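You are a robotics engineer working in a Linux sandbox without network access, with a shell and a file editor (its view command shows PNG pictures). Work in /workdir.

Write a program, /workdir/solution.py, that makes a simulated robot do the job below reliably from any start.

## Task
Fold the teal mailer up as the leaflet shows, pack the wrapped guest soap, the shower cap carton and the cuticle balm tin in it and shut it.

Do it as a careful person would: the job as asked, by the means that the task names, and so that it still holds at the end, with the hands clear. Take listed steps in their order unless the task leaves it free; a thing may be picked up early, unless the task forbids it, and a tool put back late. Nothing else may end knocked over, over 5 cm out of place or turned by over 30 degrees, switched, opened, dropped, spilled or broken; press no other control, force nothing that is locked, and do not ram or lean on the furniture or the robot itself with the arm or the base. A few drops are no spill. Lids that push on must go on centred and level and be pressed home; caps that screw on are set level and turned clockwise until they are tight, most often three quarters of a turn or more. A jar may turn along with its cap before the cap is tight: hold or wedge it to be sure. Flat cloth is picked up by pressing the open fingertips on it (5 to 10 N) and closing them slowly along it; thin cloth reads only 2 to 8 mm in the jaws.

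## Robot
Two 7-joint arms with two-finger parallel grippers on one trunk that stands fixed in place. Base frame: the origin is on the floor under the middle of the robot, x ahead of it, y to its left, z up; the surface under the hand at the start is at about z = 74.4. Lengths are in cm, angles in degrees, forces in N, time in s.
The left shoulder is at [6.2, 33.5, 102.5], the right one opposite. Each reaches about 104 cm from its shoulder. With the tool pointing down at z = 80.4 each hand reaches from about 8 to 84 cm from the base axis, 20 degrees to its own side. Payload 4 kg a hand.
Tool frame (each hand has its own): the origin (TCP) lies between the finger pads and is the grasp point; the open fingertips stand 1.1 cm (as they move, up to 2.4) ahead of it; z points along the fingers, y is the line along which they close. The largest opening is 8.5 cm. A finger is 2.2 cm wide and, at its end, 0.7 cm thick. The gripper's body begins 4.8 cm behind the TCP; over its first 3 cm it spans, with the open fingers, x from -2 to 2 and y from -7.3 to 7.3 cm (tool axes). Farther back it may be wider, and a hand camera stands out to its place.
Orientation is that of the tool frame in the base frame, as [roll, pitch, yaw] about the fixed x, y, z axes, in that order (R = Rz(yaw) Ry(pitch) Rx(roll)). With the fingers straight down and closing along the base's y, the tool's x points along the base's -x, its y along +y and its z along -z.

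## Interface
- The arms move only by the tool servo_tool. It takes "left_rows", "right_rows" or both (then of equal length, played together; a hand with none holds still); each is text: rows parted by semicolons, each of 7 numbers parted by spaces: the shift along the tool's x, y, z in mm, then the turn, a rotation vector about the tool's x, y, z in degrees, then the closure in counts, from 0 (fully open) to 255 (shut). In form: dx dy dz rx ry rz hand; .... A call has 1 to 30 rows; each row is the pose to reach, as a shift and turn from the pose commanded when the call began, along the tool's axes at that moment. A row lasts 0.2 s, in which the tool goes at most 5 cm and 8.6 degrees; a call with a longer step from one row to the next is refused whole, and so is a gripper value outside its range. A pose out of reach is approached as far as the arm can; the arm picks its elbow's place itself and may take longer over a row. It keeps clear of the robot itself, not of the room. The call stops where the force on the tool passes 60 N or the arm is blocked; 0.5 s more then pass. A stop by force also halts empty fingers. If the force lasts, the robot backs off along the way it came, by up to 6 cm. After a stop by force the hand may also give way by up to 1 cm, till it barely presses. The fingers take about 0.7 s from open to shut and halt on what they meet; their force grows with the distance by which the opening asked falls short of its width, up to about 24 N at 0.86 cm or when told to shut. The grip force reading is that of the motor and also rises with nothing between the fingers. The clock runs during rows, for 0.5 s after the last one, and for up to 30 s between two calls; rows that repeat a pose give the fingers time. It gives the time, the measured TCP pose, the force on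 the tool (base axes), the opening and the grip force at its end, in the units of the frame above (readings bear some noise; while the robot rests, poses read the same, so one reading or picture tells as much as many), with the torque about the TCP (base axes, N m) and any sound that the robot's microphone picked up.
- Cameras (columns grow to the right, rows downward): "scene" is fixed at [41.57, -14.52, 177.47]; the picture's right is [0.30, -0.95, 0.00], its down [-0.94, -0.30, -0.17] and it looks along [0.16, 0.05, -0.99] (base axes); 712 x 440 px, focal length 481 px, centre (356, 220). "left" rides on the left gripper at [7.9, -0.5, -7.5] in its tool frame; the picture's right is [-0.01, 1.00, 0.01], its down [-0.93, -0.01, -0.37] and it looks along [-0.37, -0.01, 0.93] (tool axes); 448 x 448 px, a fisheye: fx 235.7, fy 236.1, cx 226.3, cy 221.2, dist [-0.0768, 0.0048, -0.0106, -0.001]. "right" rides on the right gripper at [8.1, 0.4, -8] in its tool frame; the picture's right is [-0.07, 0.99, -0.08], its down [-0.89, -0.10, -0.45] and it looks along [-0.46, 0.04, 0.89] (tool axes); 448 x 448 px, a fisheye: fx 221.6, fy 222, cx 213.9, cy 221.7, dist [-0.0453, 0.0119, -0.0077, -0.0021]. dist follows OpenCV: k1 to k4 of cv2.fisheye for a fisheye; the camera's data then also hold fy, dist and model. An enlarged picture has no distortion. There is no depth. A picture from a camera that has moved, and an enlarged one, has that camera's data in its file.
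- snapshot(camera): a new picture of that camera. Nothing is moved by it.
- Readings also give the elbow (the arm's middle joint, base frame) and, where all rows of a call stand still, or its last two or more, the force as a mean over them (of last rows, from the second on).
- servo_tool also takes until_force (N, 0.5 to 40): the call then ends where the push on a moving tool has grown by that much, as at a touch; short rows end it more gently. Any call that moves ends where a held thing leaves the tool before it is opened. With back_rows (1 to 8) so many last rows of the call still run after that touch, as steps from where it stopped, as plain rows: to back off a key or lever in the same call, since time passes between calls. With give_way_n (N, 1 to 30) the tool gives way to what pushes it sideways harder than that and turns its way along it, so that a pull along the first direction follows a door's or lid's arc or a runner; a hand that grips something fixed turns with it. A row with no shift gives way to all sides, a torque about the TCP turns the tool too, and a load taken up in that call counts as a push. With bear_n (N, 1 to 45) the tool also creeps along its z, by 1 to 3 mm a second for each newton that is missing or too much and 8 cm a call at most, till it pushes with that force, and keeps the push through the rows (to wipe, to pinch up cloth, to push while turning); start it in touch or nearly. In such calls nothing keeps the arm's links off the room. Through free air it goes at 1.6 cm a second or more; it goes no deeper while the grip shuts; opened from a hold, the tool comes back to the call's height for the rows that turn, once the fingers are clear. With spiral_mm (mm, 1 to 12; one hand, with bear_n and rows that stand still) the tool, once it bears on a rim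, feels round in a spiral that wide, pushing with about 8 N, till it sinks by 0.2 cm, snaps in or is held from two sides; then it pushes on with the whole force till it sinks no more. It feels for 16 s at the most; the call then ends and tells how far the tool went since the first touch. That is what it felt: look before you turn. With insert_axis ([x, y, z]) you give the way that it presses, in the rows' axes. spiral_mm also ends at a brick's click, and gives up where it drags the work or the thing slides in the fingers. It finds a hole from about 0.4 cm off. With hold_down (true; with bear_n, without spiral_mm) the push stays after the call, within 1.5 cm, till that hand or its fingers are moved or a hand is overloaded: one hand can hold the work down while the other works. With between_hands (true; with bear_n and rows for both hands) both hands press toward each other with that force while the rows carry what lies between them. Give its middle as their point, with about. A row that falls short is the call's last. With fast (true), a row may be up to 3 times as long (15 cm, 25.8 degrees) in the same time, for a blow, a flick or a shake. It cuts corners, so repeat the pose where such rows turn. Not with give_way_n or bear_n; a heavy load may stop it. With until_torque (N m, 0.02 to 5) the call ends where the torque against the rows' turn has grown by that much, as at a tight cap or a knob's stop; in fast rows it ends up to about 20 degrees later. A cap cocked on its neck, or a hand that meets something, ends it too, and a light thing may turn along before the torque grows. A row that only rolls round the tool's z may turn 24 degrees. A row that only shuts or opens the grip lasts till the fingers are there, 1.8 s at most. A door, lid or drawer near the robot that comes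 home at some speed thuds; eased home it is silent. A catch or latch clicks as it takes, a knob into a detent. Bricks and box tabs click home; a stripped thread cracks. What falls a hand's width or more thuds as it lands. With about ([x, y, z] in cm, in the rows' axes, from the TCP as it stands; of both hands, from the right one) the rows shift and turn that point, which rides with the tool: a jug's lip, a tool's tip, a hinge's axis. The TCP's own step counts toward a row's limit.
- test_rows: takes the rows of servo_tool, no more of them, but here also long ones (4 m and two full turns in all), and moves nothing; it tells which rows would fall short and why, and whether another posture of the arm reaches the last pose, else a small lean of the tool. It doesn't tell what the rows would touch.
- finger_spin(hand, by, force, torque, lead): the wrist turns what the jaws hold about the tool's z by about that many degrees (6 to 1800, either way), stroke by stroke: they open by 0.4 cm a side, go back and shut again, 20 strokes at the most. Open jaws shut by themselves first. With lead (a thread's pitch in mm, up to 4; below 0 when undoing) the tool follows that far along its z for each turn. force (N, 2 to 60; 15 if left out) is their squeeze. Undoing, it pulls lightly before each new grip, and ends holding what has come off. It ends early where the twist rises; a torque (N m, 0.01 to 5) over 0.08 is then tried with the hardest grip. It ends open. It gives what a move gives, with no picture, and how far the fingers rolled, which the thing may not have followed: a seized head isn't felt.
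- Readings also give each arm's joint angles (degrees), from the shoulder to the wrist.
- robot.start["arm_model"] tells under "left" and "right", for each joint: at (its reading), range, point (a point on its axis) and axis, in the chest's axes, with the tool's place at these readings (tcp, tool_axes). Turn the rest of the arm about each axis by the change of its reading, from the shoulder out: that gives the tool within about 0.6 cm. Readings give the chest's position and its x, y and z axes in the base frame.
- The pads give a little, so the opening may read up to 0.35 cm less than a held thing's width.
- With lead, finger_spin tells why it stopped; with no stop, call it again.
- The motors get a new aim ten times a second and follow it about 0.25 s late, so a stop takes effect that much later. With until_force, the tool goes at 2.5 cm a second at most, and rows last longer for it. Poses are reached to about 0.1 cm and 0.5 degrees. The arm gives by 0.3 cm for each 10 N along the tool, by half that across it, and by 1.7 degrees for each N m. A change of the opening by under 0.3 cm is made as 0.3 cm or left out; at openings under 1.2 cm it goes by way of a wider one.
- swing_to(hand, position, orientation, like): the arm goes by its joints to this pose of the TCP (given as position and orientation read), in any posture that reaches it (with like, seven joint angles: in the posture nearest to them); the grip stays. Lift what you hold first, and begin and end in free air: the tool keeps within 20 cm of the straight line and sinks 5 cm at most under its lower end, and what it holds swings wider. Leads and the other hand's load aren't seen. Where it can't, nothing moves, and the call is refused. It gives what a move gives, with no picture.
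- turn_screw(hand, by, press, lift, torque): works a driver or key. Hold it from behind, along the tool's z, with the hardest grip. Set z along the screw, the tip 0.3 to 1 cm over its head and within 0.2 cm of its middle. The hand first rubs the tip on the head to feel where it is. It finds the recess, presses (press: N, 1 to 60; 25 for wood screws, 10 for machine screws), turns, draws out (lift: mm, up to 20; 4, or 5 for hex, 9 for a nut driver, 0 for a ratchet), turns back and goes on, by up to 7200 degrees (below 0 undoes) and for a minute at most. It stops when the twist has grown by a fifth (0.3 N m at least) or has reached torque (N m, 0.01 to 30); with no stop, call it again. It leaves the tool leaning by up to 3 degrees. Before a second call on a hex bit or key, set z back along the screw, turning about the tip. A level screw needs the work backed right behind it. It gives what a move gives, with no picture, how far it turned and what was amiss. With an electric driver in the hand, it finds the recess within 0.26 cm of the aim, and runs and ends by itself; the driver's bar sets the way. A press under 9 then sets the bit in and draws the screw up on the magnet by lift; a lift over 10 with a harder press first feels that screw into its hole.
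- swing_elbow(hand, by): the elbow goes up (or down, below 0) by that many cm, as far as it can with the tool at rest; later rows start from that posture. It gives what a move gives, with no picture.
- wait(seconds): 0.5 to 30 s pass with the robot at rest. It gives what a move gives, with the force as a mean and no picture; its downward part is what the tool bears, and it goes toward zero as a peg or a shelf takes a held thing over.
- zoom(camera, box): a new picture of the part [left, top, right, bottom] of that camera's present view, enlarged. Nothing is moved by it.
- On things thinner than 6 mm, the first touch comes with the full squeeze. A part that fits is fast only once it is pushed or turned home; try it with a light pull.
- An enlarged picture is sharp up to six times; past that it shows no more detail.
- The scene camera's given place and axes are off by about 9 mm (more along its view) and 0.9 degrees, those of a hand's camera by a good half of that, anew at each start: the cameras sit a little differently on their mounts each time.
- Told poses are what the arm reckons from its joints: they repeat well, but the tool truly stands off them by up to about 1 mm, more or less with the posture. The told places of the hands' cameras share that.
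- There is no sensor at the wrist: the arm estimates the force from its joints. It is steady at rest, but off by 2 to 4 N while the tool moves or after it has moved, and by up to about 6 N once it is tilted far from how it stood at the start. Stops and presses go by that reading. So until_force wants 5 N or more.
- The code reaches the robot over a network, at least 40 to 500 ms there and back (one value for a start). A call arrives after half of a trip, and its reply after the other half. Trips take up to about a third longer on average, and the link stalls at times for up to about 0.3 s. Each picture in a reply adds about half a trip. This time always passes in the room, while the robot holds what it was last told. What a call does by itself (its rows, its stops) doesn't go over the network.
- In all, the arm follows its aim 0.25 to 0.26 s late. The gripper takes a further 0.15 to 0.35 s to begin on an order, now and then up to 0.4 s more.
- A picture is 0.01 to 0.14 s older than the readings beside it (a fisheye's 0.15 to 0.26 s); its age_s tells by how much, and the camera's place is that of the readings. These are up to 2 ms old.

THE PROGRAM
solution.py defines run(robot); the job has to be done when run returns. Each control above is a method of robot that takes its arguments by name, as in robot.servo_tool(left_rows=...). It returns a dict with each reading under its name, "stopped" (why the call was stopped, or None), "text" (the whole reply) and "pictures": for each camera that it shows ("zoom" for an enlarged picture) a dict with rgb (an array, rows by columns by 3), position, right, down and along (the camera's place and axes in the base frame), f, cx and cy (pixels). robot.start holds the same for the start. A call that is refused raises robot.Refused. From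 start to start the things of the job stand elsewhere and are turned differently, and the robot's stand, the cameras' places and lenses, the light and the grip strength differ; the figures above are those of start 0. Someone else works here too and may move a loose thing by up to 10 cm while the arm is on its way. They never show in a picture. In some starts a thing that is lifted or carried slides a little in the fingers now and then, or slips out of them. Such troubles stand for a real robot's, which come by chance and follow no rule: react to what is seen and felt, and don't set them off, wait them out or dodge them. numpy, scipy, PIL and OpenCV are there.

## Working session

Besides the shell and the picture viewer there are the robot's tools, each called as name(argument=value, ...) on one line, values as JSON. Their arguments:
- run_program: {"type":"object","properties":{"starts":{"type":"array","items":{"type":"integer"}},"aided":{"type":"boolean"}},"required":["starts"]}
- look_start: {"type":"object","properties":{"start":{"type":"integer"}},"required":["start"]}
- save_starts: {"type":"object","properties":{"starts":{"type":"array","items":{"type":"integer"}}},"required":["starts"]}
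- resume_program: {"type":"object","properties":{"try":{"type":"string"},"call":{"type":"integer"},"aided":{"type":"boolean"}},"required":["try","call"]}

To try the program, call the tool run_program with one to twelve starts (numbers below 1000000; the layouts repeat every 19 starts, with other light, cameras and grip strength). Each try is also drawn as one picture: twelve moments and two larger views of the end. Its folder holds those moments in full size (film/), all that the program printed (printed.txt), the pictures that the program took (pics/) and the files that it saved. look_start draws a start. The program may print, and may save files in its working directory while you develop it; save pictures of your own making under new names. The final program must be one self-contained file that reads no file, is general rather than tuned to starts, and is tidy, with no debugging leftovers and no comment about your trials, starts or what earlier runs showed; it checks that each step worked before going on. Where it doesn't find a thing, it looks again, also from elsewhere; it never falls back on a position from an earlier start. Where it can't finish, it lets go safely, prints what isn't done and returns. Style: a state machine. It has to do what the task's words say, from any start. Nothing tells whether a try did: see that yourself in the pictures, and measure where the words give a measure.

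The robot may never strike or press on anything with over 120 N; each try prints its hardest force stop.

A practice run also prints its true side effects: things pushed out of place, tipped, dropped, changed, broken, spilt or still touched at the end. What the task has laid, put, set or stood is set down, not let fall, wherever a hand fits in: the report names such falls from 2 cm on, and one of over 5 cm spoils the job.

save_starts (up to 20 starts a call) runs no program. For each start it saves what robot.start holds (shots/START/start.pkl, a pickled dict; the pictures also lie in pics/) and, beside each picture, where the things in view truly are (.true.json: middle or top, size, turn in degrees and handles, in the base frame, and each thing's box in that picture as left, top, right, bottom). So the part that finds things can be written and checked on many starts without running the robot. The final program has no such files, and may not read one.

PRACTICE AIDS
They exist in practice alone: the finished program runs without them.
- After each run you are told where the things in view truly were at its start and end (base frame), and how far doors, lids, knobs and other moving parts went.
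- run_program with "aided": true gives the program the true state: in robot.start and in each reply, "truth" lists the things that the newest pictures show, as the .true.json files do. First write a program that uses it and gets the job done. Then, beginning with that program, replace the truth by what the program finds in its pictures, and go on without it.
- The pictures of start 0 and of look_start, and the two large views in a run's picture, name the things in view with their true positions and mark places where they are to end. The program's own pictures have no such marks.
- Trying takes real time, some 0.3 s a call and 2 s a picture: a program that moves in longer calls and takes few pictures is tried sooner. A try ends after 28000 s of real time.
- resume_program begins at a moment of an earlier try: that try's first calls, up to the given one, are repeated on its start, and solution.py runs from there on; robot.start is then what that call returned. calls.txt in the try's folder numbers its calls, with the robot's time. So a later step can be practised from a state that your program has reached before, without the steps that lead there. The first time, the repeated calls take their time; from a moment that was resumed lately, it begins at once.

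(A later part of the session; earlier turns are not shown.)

run_program(starts=[0,5,8,10,4,6], aided=true)

```text
start 0: the program ran to its end; ended at 947 s after 442 calls; force stops 0; side effects: none; picture: runs/045_start0/film.png
truly, at the start (base frame, cm): teal mailer middle [50.8, -11.2, 74.5], turned -49.0 degrees; wrapped guest soap middle [58.1, -38.7, 75.2], turned 179.0 degrees; teal mailer inside top [51.2, -11.0, 74.6], turned -49.0 degrees; shower cap carton middle [45.4, -46.1, 75.2], turned 33.0 degrees; cuticle balm tin middle [72.4, 17.0, 75.2], turned -150.0 degrees; teal mailer left lid wing middle [56.7, 8.2, 74.5], turned to 0.0 degrees (shut 90.0, open 0.0); teal mailer left back ear middle [49.5, 3.2, 74.5], turned to 0.0 degrees (shut 90.0, open 0.0); teal mailer lid middle [63.7, -0.2, 74.5], turned to -0.0 degrees (shut 90.0, open 0.0); teal mailer back wall middle [57.3, -5.7, 74.5], turned to -0.0 degrees (shut 90.0, open 0.0); teal mailer left outer wall middle [42.7, -1.7, 74.5], turned to -0.0 degrees (shut 90.0, open 0.0); teal mailer left wall top middle [40.7, 0.6, 74.5], turned to -0.0 degrees (shut 90.0, open 0.0); teal mailer right front ear middle [52.2, -25.6, 74.5], turned to -0.0 degrees (shut 90.0, open 0.0); teal mailer left inner wall middle [38.7, 3.0, 74.5], turned to -0.0 degrees (shut 90.0, open 0.0); teal mailer tuck flap middle [69.8, 5.0, 74.5], turned to -0.0 degrees (shut 90.0, open 0.0); teal mailer right inner wall middle [63.0, -25.4, 74.5], turned to 0.0 degrees (shut 90.0, open 0.0); teal mailer right wall top middle [61.0, -23.1, 74.5], turned to 0.0 degrees (shut 90.0, open 0.0)
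truly, at the end (base frame, cm): teal mailer middle [58.0, 0.0, 74.5], turned -90.0 degrees; wrapped guest soap middle [56.9, -6.2, 75.4], turned -5.0 degrees; teal mailer inside top [58.4, 0.0, 74.6], turned -90.0 degrees; shower cap carton middle [57.2, 5.3, 75.4], turned 178.0 degrees; teal mailer right wall top middle [57.9, -9.3, 80.3], turned to 91.8 degrees (shut 90.0, open 0.0); teal mailer left wall top middle [58.0, 9.4, 80.3], turned to 88.0 degrees (shut 90.0, open 0.0); teal mailer left front ear middle [54.8, 9.4, 77.2], turned to 89.5 degrees (shut 90.0, open 0.0); teal mailer right lid wing middle [57.8, -8.7, 78.0], turned to 88.9 degrees (shut 90.0, open 0.0); teal mailer right outer wall middle [57.9, -9.6, 77.4], turned to 89.5 degrees (shut 90.0, open 0.0); teal mailer left lid wing middle [57.8, 8.9, 78.0], turned to 88.6 degrees (shut 90.0, open 0.0); teal mailer left outer wall middle [58.0, 9.7, 77.4], turned to 89.5 degrees (shut 90.0, open 0.0); teal mailer right inner wall middle [57.9, -9.0, 77.4], turned to 87.4 degrees (shut 90.0, open 0.0); teal mailer left inner wall middle [58.0, 9.2, 77.4], turned to 91.6 degrees (shut 90.0, open 0.0); teal mailer lid middle [57.9, 0.0, 80.2], turned to 89.2 degrees (shut 90.0, open 0.0); teal mailer tuck flap middle [52.5, 0.1, 77.6], turned to 90.4 degrees (shut 90.0, open 0.0); teal mailer front wall middle [52.3, 0.1, 77.3], turned to 89.1 degrees (shut 90.0, open 0.0)
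truly, parts that move: teal mailer left lid wing turns from 90 (shut) to 0 (open) degrees: 0 at the start, 0 to 97.6 on the way, 88.6 at the end; teal mailer left back ear turns from 90 (shut) to 0 (open) degrees: 0 at the start, 0 to 172 on the way, 89.5 at the end; teal mailer lid turns from 90 (shut) to 0 (open) degrees: -0 at the start, -0.4 to 89.2 on the way, 89.2 at the end; teal mailer back wall turns from 90 (shut) to 0 (open) degrees: -0 at the start, -0.1 to 91.3 on the way, 91.3 at the end; teal mailer left outer wall turns from 90 (shut) to 0 (open) degrees: -0 at the start, -0.6 to 89.8 on the way, 89.5 at the end; teal mailer left wall top turns from 90 (shut) to 0 (open) degrees: -0 at the start, -0 to 100.7 on the way, 88 at the end; teal mailer right front ear turns from 90 (shut) to 0 (open) degrees: -0 at the start, -0.1 to 171.6 on the way, 89.5 at the end; teal mailer left inner wall turns from 90 (shut) to 0 (open) degrees: -0 at the start, -0 to 101.7 on the way, 91.6 at the end
pack: the cuticle balm tin is not to be found from close by
The mailer is folded, packed and shut.

start 5: the program ran to its end; ended at 762 s after 435 calls; force stops 0; side effects: none; picture: runs/045_start5/film.png
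truly, at the start (base frame, cm): teal mailer middle [61.3, -22.9, 75.1], turned -35.0 degrees; wrapped guest soap middle [53.7, -47.9, 75.8], turned -69.0 degrees; teal mailer inside top [61.5, -22.6, 75.2], turned -35.0 degrees; shower cap carton middle [60.9, 14.2, 75.8], turned 152.0 degrees; cuticle balm tin middle [70.8, -43.8, 75.9], turned -10.0 degrees; teal mailer left inner wall middle [45.9, -12.3, 75.1], turned to 0.0 degrees (shut 90.0, open 0.0); teal mailer left wall top middle [48.4, -14.1, 75.1], turned to 0.0 degrees (shut 90.0, open 0.0); teal mailer left outer wall middle [51.0, -15.8, 75.1], turned to -0.0 degrees (shut 90.0, open 0.0); teal mailer left back ear middle [56.3, -9.4, 75.1], turned to 0.0 degrees (shut 90.0, open 0.0); teal mailer left front ear middle [46.8, -23.1, 75.1], turned to -0.0 degrees (shut 90.0, open 0.0); teal mailer left lid wing middle [62.0, -2.7, 75.1], turned to 0.0 degrees (shut 90.0, open 0.0); teal mailer front wall middle [56.5, -29.9, 75.1], turned to 0.0 degrees (shut 90.0, open 0.0); teal mailer back wall middle [66.1, -15.9, 75.1], turned to -0.0 degrees (shut 90.0, open 0.0); teal mailer right front ear middle [66.3, -36.5, 75.1], turned to -0.0 degrees (shut 90.0, open 0.0); teal mailer lid middle [70.9, -9.0, 75.1], turned to -0.0 degrees (shut 90.0, open 0.0); teal mailer right outer wall middle [71.6, -30.0, 75.1], turned to -0.0 degrees (shut 90.0, open 0.0)
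truly, at the end (base frame, cm): teal mailer right wall top middle [57.9, -9.3, 80.9], turned to 88.0 degrees (shut 90.0, open 0.0); teal mailer left wall top middle [57.9, 9.4, 80.9], turned to 88.0 degrees (shut 90.0, open 0.0); teal mailer right outer wall middle [57.9, -9.6, 78.0], turned to 89.5 degrees (shut 90.0, open 0.0); teal mailer right lid wing middle [57.8, -8.7, 78.6], turned to 88.9 degrees (shut 90.0, open 0.0); teal mailer left outer wall middle [57.9, 9.6, 78.0], turned to 89.6 degrees (shut 90.0, open 0.0); teal mailer left lid wing middle [57.8, 8.9, 78.6], turned to 88.2 degrees (shut 90.0, open 0.0); teal mailer right inner wall middle [57.9, -9.0, 78.0], turned to 91.3 degrees (shut 90.0, open 0.0); teal mailer left inner wall middle [57.9, 9.2, 78.0], turned to 92.0 degrees (shut 90.0, open 0.0); teal mailer lid middle [57.9, 0.0, 80.8], turned to 89.9 degrees (shut 90.0, open 0.0); teal mailer tuck flap middle [52.4, 0.0, 78.0], turned to 89.7 degrees (shut 90.0, open 0.0); teal mailer front wall middle [52.2, 0.0, 77.9], turned to 89.1 degrees (shut 90.0, open 0.0); teal mailer back wall middle [63.4, 0.0, 78.0], turned to 91.3 degrees (shut 90.0, open 0.0)
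truly, parts that move: teal mailer left inner wall turns from 90 (shut) to 0 (open) degrees: 0 at the start, 0 to 101.7 on the way, 92 at the end; teal mailer left wall top turns from 90 (shut) to 0 (open) degrees: 0 at the start, 0 to 103.1 on the way, 88 at the end; teal mailer left outer wall turns from 90 (shut) to 0 (open) degrees: -0 at the start, -0.7 to 90.3 on the way, 89.6 at the end; teal mailer left back ear turns from 90 (shut) to 0 (open) degrees: 0 at the start, 0 to 172 on the way, 89.5 at the end; teal mailer left front ear turns from 90 (shut) to 0 (open) degrees: -0 at the start, -0 to 171.4 on the way, 89.5 at the end; teal mailer left lid wing turns from 90 (shut) to 0 (open) degrees: 0 at the start, 0 to 98.1 on the way, 88.2 at the end; teal mailer front wall turns from 90 (shut) to 0 (open) degrees: 0 at the start, -49.3 to 133.2 on the way, 89.1 at the end; teal mailer back wall turns from 90 (shut) to 0 (open) degrees: -0 at the start, -0 to 91.3 on the way, 91.3 at the end
The mailer is folded, packed and shut.

start 8: the program ran to its end; ended at 771 s after 431 calls; force stops 0; side effects: none; picture: runs/045_start8/film.png
truly, at the start (base frame, cm): teal mailer middle [37.1, -28.1, 74.2], turned -84.0 degrees; wrapped guest soap middle [39.7, -50.3, 75.1], turned 2.0 degrees; teal mailer inside top [37.5, -28.1, 74.3], turned -84.0 degrees; shower cap carton middle [53.0, -44.3, 74.9], turned -80.0 degrees; cuticle balm tin middle [44.0, -3.6, 74.9], turned 104.0 degrees; teal mailer right inner wall middle [39.0, -46.7, 74.2], turned to -0.0 degrees (shut 90.0, open 0.0); teal mailer right wall top middle [38.7, -43.7, 74.2], turned to -0.0 degrees (shut 90.0, open 0.0); teal mailer right outer wall middle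 [38.4, -40.6, 74.2], turned to -0.0 degrees (shut 90.0, open 0.0); teal mailer right front ear middle [30.0, -40.7, 74.2], turned to -0.0 degrees (shut 90.0, open 0.0); teal mailer left back ear middle [44.2, -15.5, 74.2], turned to 0.0 degrees (shut 90.0, open 0.0); teal mailer left inner wall middle [35.2, -9.5, 74.2], turned to 0.0 degrees (shut 90.0, open 0.0); teal mailer left wall top middle [35.5, -12.6, 74.2], turned to 0.0 degrees (shut 90.0, open 0.0); teal mailer left lid wing middle [53.0, -15.5, 74.2], turned to 0.0 degrees (shut 90.0, open 0.0); teal mailer right back ear middle [46.6, -39.0, 74.2], turned to 0.0 degrees (shut 90.0, open 0.0); teal mailer left outer wall middle [35.8, -15.7, 74.2], turned to -0.0 degrees (shut 90.0, open 0.0); teal mailer back wall middle [45.6, -27.3, 74.2], turned to -0.0 degrees (shut 90.0, open 0.0)
truly, at the end (base frame, cm): teal mailer inside top [57.9, 0.0, 74.3], turned -89.0 degrees; teal mailer right wall top middle [57.7, -9.4, 80.0], turned to 90.8 degrees (shut 90.0, open 0.0); teal mailer left wall top middle [57.3, 9.3, 80.0], turned to 88.4 degrees (shut 90.0, open 0.0); teal mailer right lid wing middle [57.5, -8.8, 77.8], turned to 88.9 degrees (shut 90.0, open 0.0); teal mailer right outer wall middle [57.7, -9.6, 77.1], turned to 89.5 degrees (shut 90.0, open 0.0); teal mailer left lid wing middle [57.2, 8.8, 77.8], turned to 88.1 degrees (shut 90.0, open 0.0); teal mailer left outer wall middle [57.3, 9.6, 77.1], turned to 89.6 degrees (shut 90.0, open 0.0); teal mailer right inner wall middle [57.7, -9.1, 77.1], turned to 88.5 degrees (shut 90.0, open 0.0); teal mailer left inner wall middle [57.3, 9.1, 77.2], turned to 91.8 degrees (shut 90.0, open 0.0); leaflet middle [78.1, -36.5, 87.4], turned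 -111.0 degrees; teal mailer lid middle [57.5, 0.0, 80.0], turned to 89.1 degrees (shut 90.0, open 0.0); teal mailer tuck flap middle [52.1, -0.1, 77.3], turned to 90.5 degrees (shut 90.0, open 0.0); teal mailer front wall middle [51.9, -0.1, 77.1], turned to 89.1 degrees (shut 90.0, open 0.0); teal mailer back wall middle [63.0, 0.1, 77.1], turned to 91.3 degrees (shut 90.0, open 0.0)
truly, parts that move: teal mailer right inner wall turns from 90 (shut) to 0 (open) degrees: -0 at the start, -0 to 109.2 on the way, 88.5 at the end; teal mailer right wall top turns from 90 (shut) to 0 (open) degrees: -0 at the start, -0 to 92 on the way, 90.8 at the end; teal mailer right outer wall turns from 90 (shut) to 0 (open) degrees: -0 at the start, -0.6 to 90.4 on the way, 89.5 at the end; teal mailer right front ear turns from 90 (shut) to 0 (open) degrees: -0 at the start, -0 to 172 on the way, 89.5 at the end; teal mailer left back ear turns from 90 (shut) to 0 (open) degrees: 0 at the start, 0 to 172 on the way, 89.5 at the end; teal mailer left inner wall turns from 90 (shut) to 0 (open) degrees: 0 at the start, 0 to 102.2 on the way, 91.8 at the end; teal mailer left wall top turns from 90 (shut) to 0 (open) degrees: 0 at the start, -0.1 to 101 on the way, 88.4 at the end; teal mailer left lid wing turns from 90 (shut) to 0 (open) degrees: 0 at the start, -0.3 to 99.9 on the way, 88.1 at the end
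The mailer is folded, packed and shut.

start 10: the program ran to its end; ended at 788 s after 407 calls; force stops 0; side effects: none; picture: runs/045_start10/film.png
truly, at the start (base frame, cm): teal mailer middle [53.0, -24.0, 74.2], turned -118.0 degrees; wrapped guest soap middle [53.0, -57.9, 74.9], turned -144.0 degrees; teal mailer inside top [53.4, -24.2, 74.3], turned -118.0 degrees; shower cap carton middle [67.5, -48.5, 74.9], turned -130.0 degrees; cuticle balm tin middle [62.0, 13.7, 74.9], turned 164.0 degrees; teal mailer right back ear middle [54.8, -38.4, 74.2], turned to 0.0 degrees (shut 90.0, open 0.0); teal mailer right lid wing middle [62.9, -41.7, 74.2], turned to 0.0 degrees (shut 90.0, open 0.0); teal mailer right inner wall middle [44.2, -40.5, 74.2], turned to 0.0 degrees (shut 90.0, open 0.0); teal mailer right wall top middle [45.7, -37.8, 74.2], turned to 0.0 degrees (shut 90.0, open 0.0); teal mailer right outer wall middle [47.1, -35.0, 74.2], turned to 0.0 degrees (shut 90.0, open 0.0); teal mailer lid middle [67.9, -32.0, 74.2], turned to -0.0 degrees (shut 90.0, open 0.0); teal mailer back wall middle [60.6, -28.0, 74.2], turned to -0.0 degrees (shut 90.0, open 0.0); teal mailer right front ear middle [40.1, -30.5, 74.2], turned to -0.0 degrees (shut 90.0, open 0.0); teal mailer tuck flap middle [75.1, -35.8, 74.2], turned to -0.0 degrees (shut 90.0, open 0.0); teal mailer left front ear middle [51.3, -9.7, 74.2], turned to -0.0 degrees (shut 90.0, open 0.0); teal mailer front wall middle [45.6, -20.0, 74.2], turned to 0.0 degrees (shut 90.0, open 0.0)
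truly, at the end (base frame, cm): teal mailer right wall top middle [57.7, -9.5, 80.0], turned to 93.6 degrees (shut 90.0, open 0.0); teal mailer left wall top middle [57.4, 9.2, 80.0], turned to 88.2 degrees (shut 90.0, open 0.0); teal mailer right lid wing middle [57.5, -9.0, 77.8], turned to 88.9 degrees (shut 90.0, open 0.0); teal mailer right outer wall middle [57.7, -9.8, 77.1], turned to 89.6 degrees (shut 90.0, open 0.0); teal mailer left lid wing middle [57.2, 8.6, 77.8], turned to 88.1 degrees (shut 90.0, open 0.0); teal mailer left outer wall middle [57.4, 9.4, 77.1], turned to 89.6 degrees (shut 90.0, open 0.0); teal mailer right inner wall middle [57.7, -9.3, 77.1], turned to 85.7 degrees (shut 90.0, open 0.0); teal mailer left inner wall middle [57.4, 9.0, 77.1], turned to 91.9 degrees (shut 90.0, open 0.0); teal mailer lid middle [57.5, -0.2, 79.9], turned to 89.0 degrees (shut 90.0, open 0.0); teal mailer tuck flap middle [52.1, -0.3, 77.3], turned to 90.6 degrees (shut 90.0, open 0.0); teal mailer front wall middle [51.9, -0.3, 77.0], turned to 89.1 degrees (shut 90.0, open 0.0); teal mailer back wall middle [63.1, -0.1, 77.1], turned to 91.3 degrees (shut 90.0, open 0.0)
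truly, parts that move: teal mailer right back ear turns from 90 (shut) to 0 (open) degrees: 0 at the start, -1.9 to 172 on the way, 89.5 at the end; teal mailer right lid wing turns from 90 (shut) to 0 (open) degrees: 0 at the start, -0.7 to 96.1 on the way, 88.9 at the end; teal mailer right inner wall turns from 90 (shut) to 0 (open) degrees: 0 at the start, 0 to 107.3 on the way, 85.7 at the end; teal mailer right wall top turns from 90 (shut) to 0 (open) degrees: 0 at the start, 0 to 103.2 on the way, 93.6 at the end; teal mailer right outer wall turns from 90 (shut) to 0 (open) degrees: 0 at the start, -0.5 to 90.4 on the way, 89.6 at the end; teal mailer lid turns from 90 (shut) to 0 (open) degrees: -0 at the start, -0.6 to 89 on the way, 89 at the end; teal mailer back wall turns from 90 (shut) to 0 (open) degrees: -0 at the start, -0.1 to 91.3 on the way, 91.3 at the end; teal mailer right front ear turns from 90 (shut) to 0 (open) degrees: -0 at the start, -0 to 169.6 on the way, 89.5 at the end
The mailer is folded, packed and shut.

start 4: the program ran to its end; ended at 716 s after 397 calls; force stops 0; side effects: none; picture: runs/045_start4/film.png
truly, at the start (base frame, cm): teal mailer middle [58.2, 1.6, 73.2], turned -34.0 degrees; wrapped guest soap middle [56.1, 39.6, 73.9], turned 126.0 degrees; teal mailer inside top [58.5, 1.9, 73.3], turned -34.0 degrees; shower cap carton middle [60.8, -29.9, 74.0], turned -18.0 degrees; cuticle balm tin middle [53.5, -23.3, 74.0], turned 1.0 degrees; teal mailer front wall middle [53.5, -5.4, 73.2], turned to 0.0 degrees (shut 90.0, open 0.0); teal mailer right front ear middle [63.4, -11.9, 73.2], turned to -0.0 degrees (shut 90.0, open 0.0); teal mailer left inner wall middle [42.7,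 12.0, 73.2], turned to 0.0 degrees (shut 90.0, open 0.0); teal mailer left wall top middle [45.2, 10.3, 73.2], turned to 0.0 degrees (shut 90.0, open 0.0); teal mailer left outer wall middle [47.8, 8.6, 73.2], turned to -0.0 degrees (shut 90.0, open 0.0); teal mailer left back ear middle [53.1, 15.1, 73.2], turned to 0.0 degrees (shut 90.0, open 0.0); teal mailer left front ear middle [43.8, 1.2, 73.2], turned to -0.0 degrees (shut 90.0, open 0.0); teal mailer right outer wall middle [68.6, -5.3, 73.2], turned to -0.0 degrees (shut 90.0, open 0.0); teal mailer right wall top middle [71.2, -7.1, 73.2], turned to 0.0 degrees (shut 90.0, open 0.0); teal mailer left lid wing middle [58.6, 21.9, 73.2], turned to 0.0 degrees (shut 90.0, open 0.0); teal mailer right inner wall middle [73.8, -8.8, 73.2], turned to 0.0 degrees (shut 90.0, open 0.0)
truly, at the end (base frame, cm): teal mailer right wall top middle [57.6, -9.6, 79.0], turned to 88.5 degrees (shut 90.0, open 0.0); teal mailer left wall top middle [57.7, 9.2, 79.0], turned to 92.8 degrees (shut 90.0, open 0.0); teal mailer right lid wing middle [57.5, -9.0, 76.8], turned to 88.1 degrees (shut 90.0, open 0.0); teal mailer right outer wall middle [57.6, -9.8, 76.2], turned to 89.6 degrees (shut 90.0, open 0.0); teal mailer right inner wall middle [57.6, -9.3, 76.2], turned to 91.5 degrees (shut 90.0, open 0.0); teal mailer left lid wing middle [57.6, 8.6, 76.8], turned to 88.9 degrees (shut 90.0, open 0.0); teal mailer left outer wall middle [57.7, 9.4, 76.2], turned to 89.5 degrees (shut 90.0, open 0.0); teal mailer left inner wall middle [57.7, 8.9, 76.2], turned to 86.5 degrees (shut 90.0, open 0.0); teal mailer lid middle [57.6, -0.2, 79.0], turned to 89.6 degrees (shut 90.0, open 0.0); teal mailer tuck flap middle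 [52.2, -0.2, 76.3], turned to 90.0 degrees (shut 90.0, open 0.0); teal mailer front wall middle [52.0, -0.2, 76.1], turned to 89.1 degrees (shut 90.0, open 0.0); teal mailer back wall middle [63.2, -0.2, 76.1], turned to 91.3 degrees (shut 90.0, open 0.0)
truly, parts that move: teal mailer front wall turns from 90 (shut) to 0 (open) degrees: 0 at the start, -49.8 to 133.8 on the way, 89.1 at the end; teal mailer right front ear turns from 90 (shut) to 0 (open) degrees: -0 at the start, -0 to 172 on the way, 89.5 at the end; teal mailer left inner wall turns from 90 (shut) to 0 (open) degrees: 0 at the start, 0 to 107.1 on the way, 86.5 at the end; teal mailer left wall top turns from 90 (shut) to 0 (open) degrees: 0 at the start, 0 to 102.7 on the way, 92.8 at the end; teal mailer left outer wall turns from 90 (shut) to 0 (open) degrees: -0 at the start, -0.5 to 90.4 on the way, 89.5 at the end; teal mailer left back ear turns from 90 (shut) to 0 (open) degrees: 0 at the start, -1.9 to 172 on the way, 89.5 at the end; teal mailer left front ear turns from 90 (shut) to 0 (open) degrees: -0 at the start, -0 to 171.6 on the way, 89.5 at the end; teal mailer right outer wall turns from 90 (shut) to 0 (open) degrees: -0 at the start, -0.6 to 89.7 on the way, 89.6 at the end
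The mailer is folded, packed and shut.

start 6: the program ran to its end; ended at 396 s after 221 calls; force stops 0; side effects: none; picture: runs/045_start6/film.png
truly, at the start (base frame, cm): teal mailer middle [56.0, -7.1, 73.6], turned -78.0 degrees; wrapped guest soap middle [54.3, 27.2, 74.3], turned -136.0 degrees; teal mailer inside top [56.4, -7.0, 73.7], turned -78.0 degrees; shower cap carton middle [45.9, -25.2, 74.4], turned 34.0 degrees; cuticle balm tin middle [66.8, -30.1, 74.3], turned 128.0 degrees; teal mailer right inner wall middle [60.0, -25.4, 73.6], turned to 0.0 degrees (shut 90.0, open 0.0); teal mailer left inner wall middle [52.1, 11.2, 73.6], turned to 0.0 degrees (shut 90.0, open 0.0); teal mailer right front ear middle [50.3, -20.4, 73.6], turned to -0.0 degrees (shut 90.0, open 0.0); teal mailer right wall top middle [59.3, -22.4, 73.6], turned to 0.0 degrees (shut 90.0, open 0.0); teal mailer left wall top middle [52.7, 8.2, 73.6], turned to 0.0 degrees (shut 90.0, open 0.0); teal mailer right outer wall middle [58.6, -19.3, 73.6], turned to -0.0 degrees (shut 90.0, open 0.0); teal mailer left outer wall middle [53.4, 5.1, 73.6], turned to -0.0 degrees (shut 90.0, open 0.0); teal mailer left back ear middle [61.7, 6.2, 73.6], turned to 0.0 degrees (shut 90.0, open 0.0); teal mailer left front ear middle [45.4, 2.7, 73.6], turned to -0.0 degrees (shut 90.0, open 0.0); teal mailer right back ear middle [66.7, -16.9, 73.6], turned to 0.0 degrees (shut 90.0, open 0.0); teal mailer left lid wing middle [70.4, 7.2, 73.6], turned to 0.0 degrees (shut 90.0, open 0.0)
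truly, at the end (base frame, cm): teal mailer middle [53.2, 0.1, 75.0], turned -91.0 degrees; wrapped guest soap middle [57.3, 30.3, 74.3], turned -136.0 degrees; teal mailer inside top [53.6, 0.1, 75.0], turned -91.0 degrees; shower cap carton middle [46.0, -45.0, 74.4], turned 34.0 degrees; cuticle balm tin middle [69.9, -37.0, 74.3], turned 128.0 degrees; teal mailer right inner wall middle [52.7, -18.6, 75.0], turned to -0.0 degrees (shut 90.0, open 0.0); teal mailer left inner wall middle [53.7, 18.8, 75.1], turned to 0.0 degrees (shut 90.0, open 0.0); teal mailer left front ear middle [48.2, 9.7, 80.1], turned to 88.0 degrees (shut 90.0, open 0.0); teal mailer right front ear middle [47.7, -8.8, 80.1], turned to 97.3 degrees (shut 90.0, open 0.0); teal mailer left wall top middle [53.6, 15.7, 75.1], turned to -0.0 degrees (shut 90.0, open 0.0); teal mailer right wall top middle [52.8, -15.5, 75.0], turned to -0.0 degrees (shut 90.0, open 0.0); teal mailer left outer wall middle [53.5, 12.6, 75.0], turned to 0.4 degrees (shut 90.0, open 0.0); teal mailer right outer wall middle [52.9, -12.4, 75.0], turned to 0.2 degrees (shut 90.0, open 0.0); teal mailer left back ear middle [61.6, 9.3, 76.1], turned to 87.6 degrees (shut 90.0, open 0.0); teal mailer right back ear middle [61.1, -11.9, 73.6], turned to -0.0 degrees (shut 90.0, open 0.0); teal mailer front wall middle [46.0, 0.3, 78.6], turned to 36.5 degrees (shut 90.0, open 0.0)
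truly, parts that move: teal mailer right inner wall turns from 90 (shut) to 0 (open) degrees: 0 at the start, 0 to 0 on the way, -0 at the end; teal mailer left inner wall turns from 90 (shut) to 0 (open) degrees: 0 at the start, 0 to 0.1 on the way, 0 at the end; teal mailer right front ear turns from 90 (shut) to 0 (open) degrees: -0 at the start, -0 to 172 on the way, 97.3 at the end; teal mailer right wall top turns from 90 (shut) to 0 (open) degrees: 0 at the start, 0 to 0 on the way, -0 at the end; teal mailer left wall top turns from 90 (shut) to 0 (open) degrees: 0 at the start, -0.1 to 0 on the way, -0 at the end; teal mailer right outer wall turns from 90 (shut) to 0 (open) degrees: -0 at the start, -0.5 to 0.4 on the way, 0.2 at the end; teal mailer left outer wall turns from 90 (shut) to 0 (open) degrees: -0 at the start, -0.5 to 0.9 on the way, 0.4 at the end; teal mailer left back ear turns from 90 (shut) to 0 (open) degrees: 0 at the start, 0 to 171.8 on the way, 87.6 at the end
turn_ears_in: an ear has not stayed in
turn_ears_in: an ear has not stayed in
turn_ears_in: an ear has not stayed in
turn_ears_in: an ear has not stayed in
Not done: folding the mailer up, packing the wrapped guest soap, packing the shower cap carton, packing the cuticle balm tin, shutting the mailer.
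```

```bash
cd /workdir; dev/SD runs/045*/log.txt | cut -c1-110; sed -n '/== raise_back/,$p' runs/045_start6/log.txt | head -28 | cut -c1-230
```

```text
## 045_start0
--
rolled r  8.8 -0.4 3.7  0 -1 5 1.97 |M[ 0.1 -0.1 0.2] 90 103 49
closed r 9.5 1.5 1.4  0 -3 7 0.64 |M[ 0.1 -0.1 0.2] 90 74 107
seated r 9.4 2. 1.5  1 -3 2 0.64 |M[ 0.1 -0. 0.2] 90 74 106
seated r 9.4 2. 1.4  2 -4 6 0.67 |M[ 0.1 -0. 0.2] 90 74 106
seated r 9.4 2. 1.4  2 -6 12 0.67 |M[ 0.1 -0. 0.2] 90 74 106
seated r 9.4 2. 1.4  2 -7 16 0.67 |M[ 0.1 -0. 0.2] 90 74 105
seated r 9.4 2. 1.4  3 -7 20 0.67 |M[ 0.1 -0. 0.2] 90 75 104
    ! heard: click, click
seated r 9.4 2. 1.2  4 -7 23 0.72 |M[ 0.1 -0. 0.2] 90 92 88
side r 21.8 -3. 12.  -1 -1 2 3.51 |M[ 0.1 -0. 0.2] ? 92 ?
--
rolled l  8.9 -0.3 3.3 -2 2 1 1.88 |M[ 0.1 -0.3 0.2] 89 101 59
closed l 9.3 1.7 1.5  0 -1 8 0.64 |M[ 0.2 -0.1 0.2] 90 79 102
    ! heard: click, click
seated l 9.3 2.2 1.3 -3 2 3 0.72 |M[ 0.2 -0.2 0.2] 90 88 92
side l 22.1 -2.9 12.   0 0 -1 3.51 |M[ 0.1 -0.2 0.2] ? 88 92
pressed l -10.1 0.1 5.7  0 0 10 5.13 |M[0.1 0.4 0.2] 90 88 92
## 045_start10
--
rolled r  8.9 -0.5 3.4 -1 1 3 1.84 |M[ 0.1 -0.3 0.2] 90 103 54
closed r 9.7 1.5 1.4 -1 0 7 0.65 |M[ 0.3 -0.3 0.2] 90 73 107
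seated r 9.5 2. 1.4 4 2 4 0.68 |M[ 0.2 -0.2 0.2] 90 74 106
seated r 9.5 2.1 1.4 3 2 7 0.71 |M[ 0.2 -0.2 0.2] 90 74 106
seated r 9.5 2.1 1.4  4 1 12 0.71 |M[ 0.2 -0.2 0.2] 90 74 105
seated r 9.5 2.1 1.4  5 -1 17 0.71 |M[ 0.2 -0.2 0.2] 90 75 104
    ! heard: click, click
seated r 9.4 2.1 1.3  5 -1 18 0.71 |M[ 0.2 -0.2 0.2] 90 94 86
side r 22. -3. 12. -1 -2 -1 3.52 |M[ 0.2 -0.3 0.2] ? 94 ?
--
rolled l  8.8 -0.4 3.4 -2 1 2 1.84 |M[-0.2 -0.2 0.2] 89 101 59
closed l 9.3 1.6 1.5 -1 0 6 0.65 |M[-0.1 -0.1 0.2] 90 77 104
    ! heard: click, click
seated l 9.3 2.1 1.4 -1 0 2 0.65 |M[-0.1 -0.2 0.2] 90 88 92
side l 22. -3. 12.1  0 2 -2 3.55 |M[-0.2 -0.2 0.2] ? 88 92
pressed l -9.9 0.2 5.8 -1 0 10 5.08 |M[0.3 0.4 0.2] 90 88 92
## 045_start4
--
rolled l  8.9 -0.4 3.5  1 -1 3 1.85 |M[ 0.2 -0. 0.1] 90 103 53
closed l 9.6 1.6 1.4  3 -2 6 0.65 |M[0.2 0.1 0.1] 90 73 107
seated l 9.4 2.1 1.4  1 -1 4 0.72 |M[0.2 0.2 0.1] 90 74 105
seated l 9.4 2.1 1.4  2 -3 7 0.72 |M[0.2 0.2 0.1] 90 74 105
seated l 9.4 2.1 1.4  3 -4 13 0.72 |M[0.2 0.2 0.1] 90 74 105
seated l 9.4 2.1 1.3  4 -5 17 0.72 |M[0.1 0.2 0.1] 90 75 104
seated l 9.4 2.1 1.3  3 -6 21 0.72 |M[0.1 0.2 0.1] 90 76 103
    ! heard: click, click
seated l 9.4 2.1 1.2  3 -6 24 0.75 |M[0.1 0.2 0.1] 90 93 86
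side l 21.9 -2.9 12.   1 0 -1 3.55 |M[0.2 0.1 0.1] ? ? ?
--
rolled r  8.8 -0.5 3.3 -3 2 1 1.85 |M[-0.1 -0.6 0.1] 90 101 59
closed r 9.2 1.5 1.5 -2 0 7 0.65 |M[-0.1 -0.4 0.1] 90 76 104
seated r 9.2 2. 1.4 -3 0 4 0.72 |M[-0.1 -0.4 0.1] 90 87 94
    ! heard: click, click
seated r 9.2 2. 1.3 -2 0 9 0.72 |M[-0.1 -0.4 0.1] 90 89 92
side r 21.9 -3. 12.  0 0 4 3.48 |M[-0.1 -0.5 0.1] ? 89 92
pressed r  2.6 -3.8 6.8 1 0 1 6.12 |M[0.2 0.3 0.1] ? 88 92
## 045_start5
--
rolled r  8.8 -0.5 3.3 -1 0 0 1.83 |M[ 0. -0.1 0.2] 90 103 56
closed r 9.5 1.7 1.5  0 -1 6 0.65 |M[0.1 0.1 0.2] 90 77 104
seated r 9.4 2.1 1.4  3 -1 1 0.71 |M[0.1 0.2 0.2] 90 80 99
    ! heard: click, click
seated r 9.4 2.1 1.3  3 -3 6 0.71 |M[0.1 0.2 0.2] 90 88 91
side r 22.2 -3. 12.   2 -3 -1 3.53 |M[0.2 0.1 0.2] ? 88 ?
--
rolled l  8.9 -0.4 3.3 -2 0 0 1.83 |M[ 0.1 -0.3 0.2] 90 103 56
closed l 9.4 1.8 1.4 -2 -2 4 0.65 |M[ 0.1 -0.2 0.2] 90 79 102
    ! heard: click, click
seated l 9.4 2.1 1.4 1 0 1 0.68 |M[ 0.1 -0.3 0.2] 90 88 92
side l 21.9 -2.9 11.9 -1 -1 -2 3.47 |M[ 0.1 -0.3 0.2] ? 88 92
pressed l -9.9 0.2 5.8  1 1 10 5.08 |M[0.1 0.4 0.2] 90 88 92
## 045_start6
## 045_start8
--
rolled r  8.9 -0.4 3.6 4 0 4 1.84 |M[ 0.2 -0.1 0.2] 90 76 81
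closed r 9.5 1.5 1.2 4 0 2 0.64 |M[ 0.1 -0. 0.2] 90 73 108
seated r 9.4 1.9 1.5  6 -3 6 0.67 |M[0.1 0.1 0.2] 90 71 109
seated r 9.4 1.9 1.4  6 -5 10 0.67 |M[0.1 0.1 0.2] 90 72 108
seated r 9.4 1.9 1.4  7 -5 14 0.67 |M[0.1 0.1 0.2] 90 72 107
seated r 9.4 1.9 1.4  7 -6 19 0.67 |M[0.1 0.1 0.2] 90 73 106
seated r 9.4 2. 1.4  8 -7 23 0.72 |M[0.1 0.1 0.2] 90 74 105
seated r 9.4 2. 1.3  9 -9 29 0.72 |M[0.1 0.1 0.2] 90 75 104
    ! heard: click, click
seated r 9.4 1.9 1.2  9 -9 31 0.72 |M[0.1 0.1 0.2] 90 92 88
side r 22.1 -2.9 12.1 -1 2 1 3.47 |M[ 0.1 -0. 0.2] ? 92 ?
--
rolled l  8.9 -0.5 3.3 -3 1 3 1.84 |M[-0.3 -0.1 0.2] 89 101 62
closed l 9.2 1.5 1.5 -6 -3 10 0.64 |M[-0.2 0.1 0.2] 90 78 102
seated l 9.2 2. 1.3 -6 -2 4 0.67 |M[-0.1 -0. 0.2] 90 84 97
    ! heard: click, click
seated l 9.1 1.9 1.3 -6 -2 9 0.67 |M[-0.1 -0. 0.2] 90 88 92
side l 22.1 -3. 12.  -1 -1 0 3.55 |M[-0.3 -0. 0.2] ? 88 92
pressed l -10.1 0.1 5.7 2 0 6 5.09 |M[0.1 0.4 0.2] 90 88 92
== raise_back_wall #128
fit #135 t=217 r=236 [ 45.4 -12.3 73.5] -134.3 match 0.95 front=66 |M[-0.2 -0.1 0.1] -0.7 fw=66
back over #142 t=237 |l[-4.3 14.4 10.6] F[0 1 4] w0.19 |r[ 6.4 20.7 0.4] F[-1 2 14] w0.00 |M[-0.2 10.1 3.8] -1 140 fw=-50 llw=1
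back up #145 t=245 |l[-4.2 -6.5 3.2] F[0 3 3] w0.19 |r[28. 10. 12.] F[0 3 1] w0.00 |M[-0.1 0.3 0.1] 0 0 bw=55 fw=69 low=1
fit #151 t=253 r=314 [51.1 0.2 73.5] -89.8 match 0.82 back=54 |M[0.2 0.1 0.1] -0.2 bw=55 fw=84 llw=1 low=1
== turn_ears_in #155
back ear #158 t=273 |l[5.6 7.1 2.3] F[2 2 2] w0.00 |r[-4.3 -5.6 3.2] F[2 3 1] w0.19 |M[-0.1 0.1 0.1] 0 0 bw=36 fw=89 lbe=172 llw=1
front ear #160 t=281 |l[ 5.8 -3.9 2.7] F[1 2 0] w0.00 |r[-4.3 -5.7 3.2] F[1 1 2] w0.19 |M[ 0. -0.1 0.1] 0 0 bw=44 fw=90 lbe=88 lfe=172
ears #161 t=283 |l[14.7 -3.7 10.2] F[0 2 0] w0.00 |r[-4.3 -5.6 3.2] F[0 2 1] w0.19 |M[-0.1 -0. 0.1] 0 0 bw=44 fw=90 lbe=88 lfe=88
fit #166 t=287 r=400 [51. -0. 73.5] -90.0 match 0.82 back=43 |M[0.1 0. 0.1] -0.0 bw=44 fw=90 lbe=88 lfe=88
== turn_ears_in #170
back ear #173 t=305 |l[-4.2 -5.5 3.3] F[-2 1 2] w0.19 |r[5.6 7.1 2.1] F[-1 2 2] w0.00 |M[0. 0.1 0.2] 0 0 bw=34 fw=90 lfe=88 l=-1 rbe=-2
front ear #175 t=312 |l[-4.2 -5.6 3.3] F[-1 0 1] w0.19 |r[ 5.9 -3.9 2.6] F[1 4 0] w0.00 |M[ 0.1 -0. 0.1] 0 0 bw=35 fw=90 lbe=88 lfe=88 rbe=-2 rfe=172
ears #176 t=315 |l[-4.2 -5.6 3.3] F[-1 0 2] w0.19 |r[14.6 -3.6 10.1] F[-1 1 0] w0.00 |M[0. 0.1 0.2] 0 0 bw=35 fw=90 lbe=88 lfe=88 rfe=89
fit #181 t=319 r=479 [51.1 0.1 73.5] -89.7 match 0.79 back=33 |M[0.1 0. 0.2] -0.3 bw=35 fw=90 lbe=88 lfe=88 llw=1 l=-1 rfe=89
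SETBACK an ear has not stayed in #182 t=318 |l[-4.1 -5.6 3.3] F[-1 0 3] w0.19[-13 53 -50 112 34 20 40] |r[29.1 -4.3 25.9] F[-1 2 0] w0.00[-57 37 -75 94 16 70 52] |M[0.1 0. 0.2] -0 0 bw=35 fw=90 lbe=88 lfe=88 llw=1 l=-1 rfe=89
== turn_ears_in #182
back ear #185 t=327 |l[-4.2 -5.5 3.3] F[0 0 1] w0.19 |r[5.3 7.1 2.3] F[-1 1 2] w0.00 |M[0. 0.1 0.2] 0 0 bw=28 fw=90 lfe=88 l=-1 rbe=-1 rfe=89
front ear #187 t=335 |l[-4.2 -5.7 3.3] F[-1 -2 2] w0.19 |r[ 5.7 -3.9 2.8] F[1 5 0] w0.00 |M[ 0.1 -0.1 0.2] 0 0 bw=28 fw=90 lbe=88 lfe=88 rbe=-1 rfe=172
ears #188 t=337 |l[-4.2 -5.5 3.3] F[0 1 0] w0.19 |r[14.5 -3.7 10.3] F[-1 2 1] w0.00 |M[0. 0.1 0.2] 0 0 bw=28 fw=90 lbe=88 lfe=88 rfe=93
fit #193 t=341 r=532 [51.1 0.1 73.5] -89.6 match 0.80 back=28 |M[ 0.1 -0. 0.2] -0.4 bw=28 fw=90 lbe=88 lfe=88 llw=1 l=-1 rfe=93
SETBACK an ear has not stayed in #194 t=340 |l[-4.1 -5.6 3.3] F[0 0 0] w0.19[-13 53 -50 112 34 20 40] |r[29.1 -4.3 25.9] F[-1 1 1] w0.00[-57 37 -75 94 16 70 52] |M[ 0.1 -0. 0.2] -0 0 bw=28 fw=90 lbe=88 lfe=88 llw=1 l=-1 rfe=93
== turn_ears_in #194
back ear #197 t=349 |l[-4.2 -5.5 3.3] F[0 0 0] w0.19 |r[5.5 7. 2.2] F[-1 2 2] w0.00 |M[-0.1 0.1 0.2] 0 1 bw=14 fw=89 lfe=88 l=-1 rfe=92
front ear #199 t=357 |l[-4.3 -5.7 3.3] F[-2 -1 0] w0.19 |r[ 5.8 -3.9 2.6] F[1 4 0] w0.00 |M[-0. -0.1 0.2] 0 0 bw=15 fw=89 lbe=88 lfe=88 rfe=172
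ears #200 t=359 |l[-4.2 -5.6 3.3] F[ 0 -1 1] w0.19 |r[14.6 -3.6 10.1] F[0 2 0] w0.00 |M[0. 0.1 0.2] 0 0 bw=15 fw=89 lbe=88 lfe=88 rfe=95
fit #205 t=364 r=586 [51.1 0.1 73.5] -89.8 match 0.81 back=14 |M[0.1 0. 0.2] -0.2 bw=15 fw=89 lbe=88 lfe=88 rfe=95
SETBACK an ear has not stayed in #206 t=362 |l[-4.1 -5.7 3.3] F[0 0 0] w0.19[-14 53 -50 112 34 20 40] |r[29.1 -4.2 26. ] F[0 2 0] w0.00[-57 37 -75 94 16 70 52] |M[0.1 0. 0.2] -0 0 bw=15 fw=89 lbe=88 lfe=88 rfe=95
```

```bash
cd /workdir; for f in runs/045*/log.txt runs/042*/log.txt; do echo $f; grep -E "^fit.*back=" $f | head -3 | sed -E 's/#[0-9]+ t=[0-9]+ r=[0-9]+//' | cut -c1-150; done
```

```text
runs/045_start0/log.txt
fit  [51.2 0.1 74.3] -89.6 match 0.84 back=55 |M[-0. -0.1 0.2] -0.4 bw=56 fw=85 llw=1 low=1 lwt=1
fit  [51.3 -0.2 74.3] -89.1 match 0.72 back=45 |M[-0.3 -0.3 0.2] -0.9 bw=44 fw=89 lbe=90 lfe=89 low=1
fit  [51.1 0.3 74.3] -89.6 match 0.82 back=42 |M[-0.1 -0.1 0.2] -0.4 bw=44 fw=89 lbe=90 lfe=88 llw=1 lwt=1 rbe=90 rfe=89
runs/045_start10/log.txt
fit  [54.1 -0. 74. ] -90.3 match 0.79 back=56 |M[ 0.2 -0.3 0.2] 0.3 bw=56 fw=84 llw=1 low=1
fit  [54. -0.1 74. ] -89.5 match 0.73 back=44 |M[ 0.1 -0.1 0.2] -0.5 bw=44 fw=89 lbe=89 lfe=88 low=1
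fit  [53.9 0.1 74. ] -90.4 match 0.81 back=40 |M[ 0.2 -0.2 0.3] 0.4 bw=42 fw=89 lbe=89 lfe=88 llw=1 rbe=90 rfe=87
runs/045_start4/log.txt
fit  [51.1 0. 73.1] -90.1 match 0.79 back=54 |M[-0.1 -0.2 0.1] 0.1 bw=54 fw=85 rlw=1 row=1
fit  [51.1 -0. 73.1] -90.4 match 0.80 back=42 |M[-0. -0.2 0.2] 0.4 bw=43 fw=90 rbe=88 rfe=88 row=1
fit  [51. 0. 73.1] -90.1 match 0.79 back=39 |M[-0.1 -0.1 0.2] 0.1 bw=42 fw=89 lbe=88 lfe=88 rbe=88 rfe=88
runs/045_start5/log.txt
fit  [52.9 -0.1 74.9] -89.7 match 0.85 back=54 |M[ 0. -0.1 0.2] -0.3 bw=54 fw=85 llw=1 low=1
fit  [53. -0.1 74.9] -89.3 match 0.76 back=44 |M[-0.1 -0.3 0.2] -0.7 bw=43 fw=90 lbe=88 lfe=87 low=1
fit  [53. 0.1 74.9] -89.8 match 0.85 back=41 |M[ 0. -0.2 0.2] -0.2 bw=41 fw=89 lbe=88 lfe=87 rbe=88 rfe=88 row=1
runs/045_start6/log.txt
fit  [51.1 0.2 73.5] -89.8 match 0.82 back=54 |M[0.2 0.1 0.1] -0.2 bw=55 fw=84 llw=1 low=1
fit  [51. -0. 73.5] -90.0 match 0.82 back=43 |M[0.1 0. 0.1] -0.0 bw=44 fw=90 lbe=88 lfe=88
fit  [51.1 0.1 73.5] -89.7 match 0.79 back=33 |M[0.1 0. 0.2] -0.3 bw=35 fw=90 lbe=88 lfe=88 llw=1 l=-1 rfe=89
runs/045_start8/log.txt
fit  [51.1 0.3 74. ] -88.9 match 0.78 back=54 |M[ 0.3 -0. 0.2] -1.1 bw=55 fw=85 llw=1 low=1
fit  [51. -0.1 74. ] -89.3 match 0.75 back=44 |M[ 0. -0.1 0.2] -0.7 bw=43 fw=90 lbe=92 lfe=88 low=1
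fit  [51.1 0.2 74. ] -89.3 match 0.79 back=40 |M[ 0.2 -0.1 0.3] -0.7 bw=41 fw=89 lbe=91 lfe=88 llw=1 rbe=88 rfe=88
runs/042_start0/log.txt
fit  [51. 0.2 74.3] -89.7 match 0.84 back=55 |M[ 0.2 -0.1 0.2] -0.3 bw=56 fw=85 llw=1 low=1
fit  [51.8 -0.7 74.3] -88.6 match 0.61 back=47 |M[-0.5 -0.6 0.2] -1.4 bw=46 fw=89 lbe=93 lfe=90
fit  [51.2 0.9 74.3] -89.6 match 0.81 back=44 |M[ 0.2 -0.1 0.2] -0.4 bw=45 fw=89 lbe=93 lfe=90 rbe=90 rfe=90
runs/042_start10/log.txt
fit  [54.3 -0. 74. ] -89.8 match 0.75 back=55 |M[ 0.4 -0.2 0.2] -0.2 bw=55 fw=84 llw=1 low=1
fit  [54. 0.1 74. ] -90.1 match 0.70 back=43 |M[ 0.4 -0. 0.2] 0.1 bw=44 fw=89 lbe=89 lfe=89 low=1
fit  [54.3 -0.1 74. ] -89.7 match 0.81 back=42 |M[ 0.3 -0.3 0.2] -0.3 bw=43 fw=89 lbe=89 lfe=89 llw=1 rbe=89 rfe=89
runs/042_start2/log.txt
fit  [51.1 -0.1 73. ] -89.6 match 0.80 back=55 |M[-0.2 -0. 0.1] -0.4 bw=55 fw=84 rlw=1
fit  [51.1 0.2 73. ] -89.9 match 0.84 back=43 |M[-0.1 -0.1 0.1] -0.1 bw=44 fw=90 rbe=91 rfe=88
fit  [50.9 -0.1 73. ] -89.4 match 0.86 back=42 |M[-0.2 -0. 0.1] -0.6 bw=42 fw=90 lbe=88 lfe=87 rbe=91 rfe=88
runs/042_start3/log.txt
fit  [51.2 -0.1 74.9] -90.1 match 0.67 back=55 |M[ 0.2 -0.2 0.1] 0.1 bw=55 fw=85 rlw=1
fit  [51.3 -0. 74.9] -90.3 match 0.75 back=44 |M[ 0.2 -0.3 0.1] 0.3 bw=44 fw=89 rbe=89 rfe=89
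fit  [51.3 -0.1 74.9] -89.7 match 0.74 back=41 |M[ 0.1 -0.2 0.2] -0.3 bw=42 fw=88 lbe=88 lfe=89 low=1 rbe=89 rfe=89
runs/042_start5/log.txt
fit  [52.9 -0.1 74.9] -90.2 match 0.85 back=55 |M[ 0.1 -0. 0.2] 0.2 bw=55 fw=84 llw=1 low=1 lwt=1
fit  [53.2 -0.1 74.9] -89.3 match 0.73 back=45 |M[-0. -0.3 0.2] -0.7 bw=44 fw=90 lbe=91 lfe=88 low=1
fit  [53.1 0.2 74.9] -89.7 match 0.84 back=41 |M[ 0.1 -0.1 0.2] -0.3 bw=42 fw=89 lbe=91 lfe=88 lwt=1 rbe=88 rfe=88
runs/042_start8/log.txt
fit  [51. 0.6 74. ] -89.1 match 0.77 back=53 |M[0.4 0.1 0.2] -0.9 bw=54 fw=84 llw=1 low=1
fit  [50.9 -0. 74. ] -89.6 match 0.70 back=45 |M[ 0.3 -0. 0.2] -0.4 bw=43 fw=89 lbe=88 lfe=86 low=1 rlw=1
fit  [51. 0.1 74. ] -89.1 match 0.80 back=39 |M[0.3 0. 0.2] -0.9 bw=41 fw=89 lbe=88 lfe=86 llw=1 rbe=88 rfe=88
```

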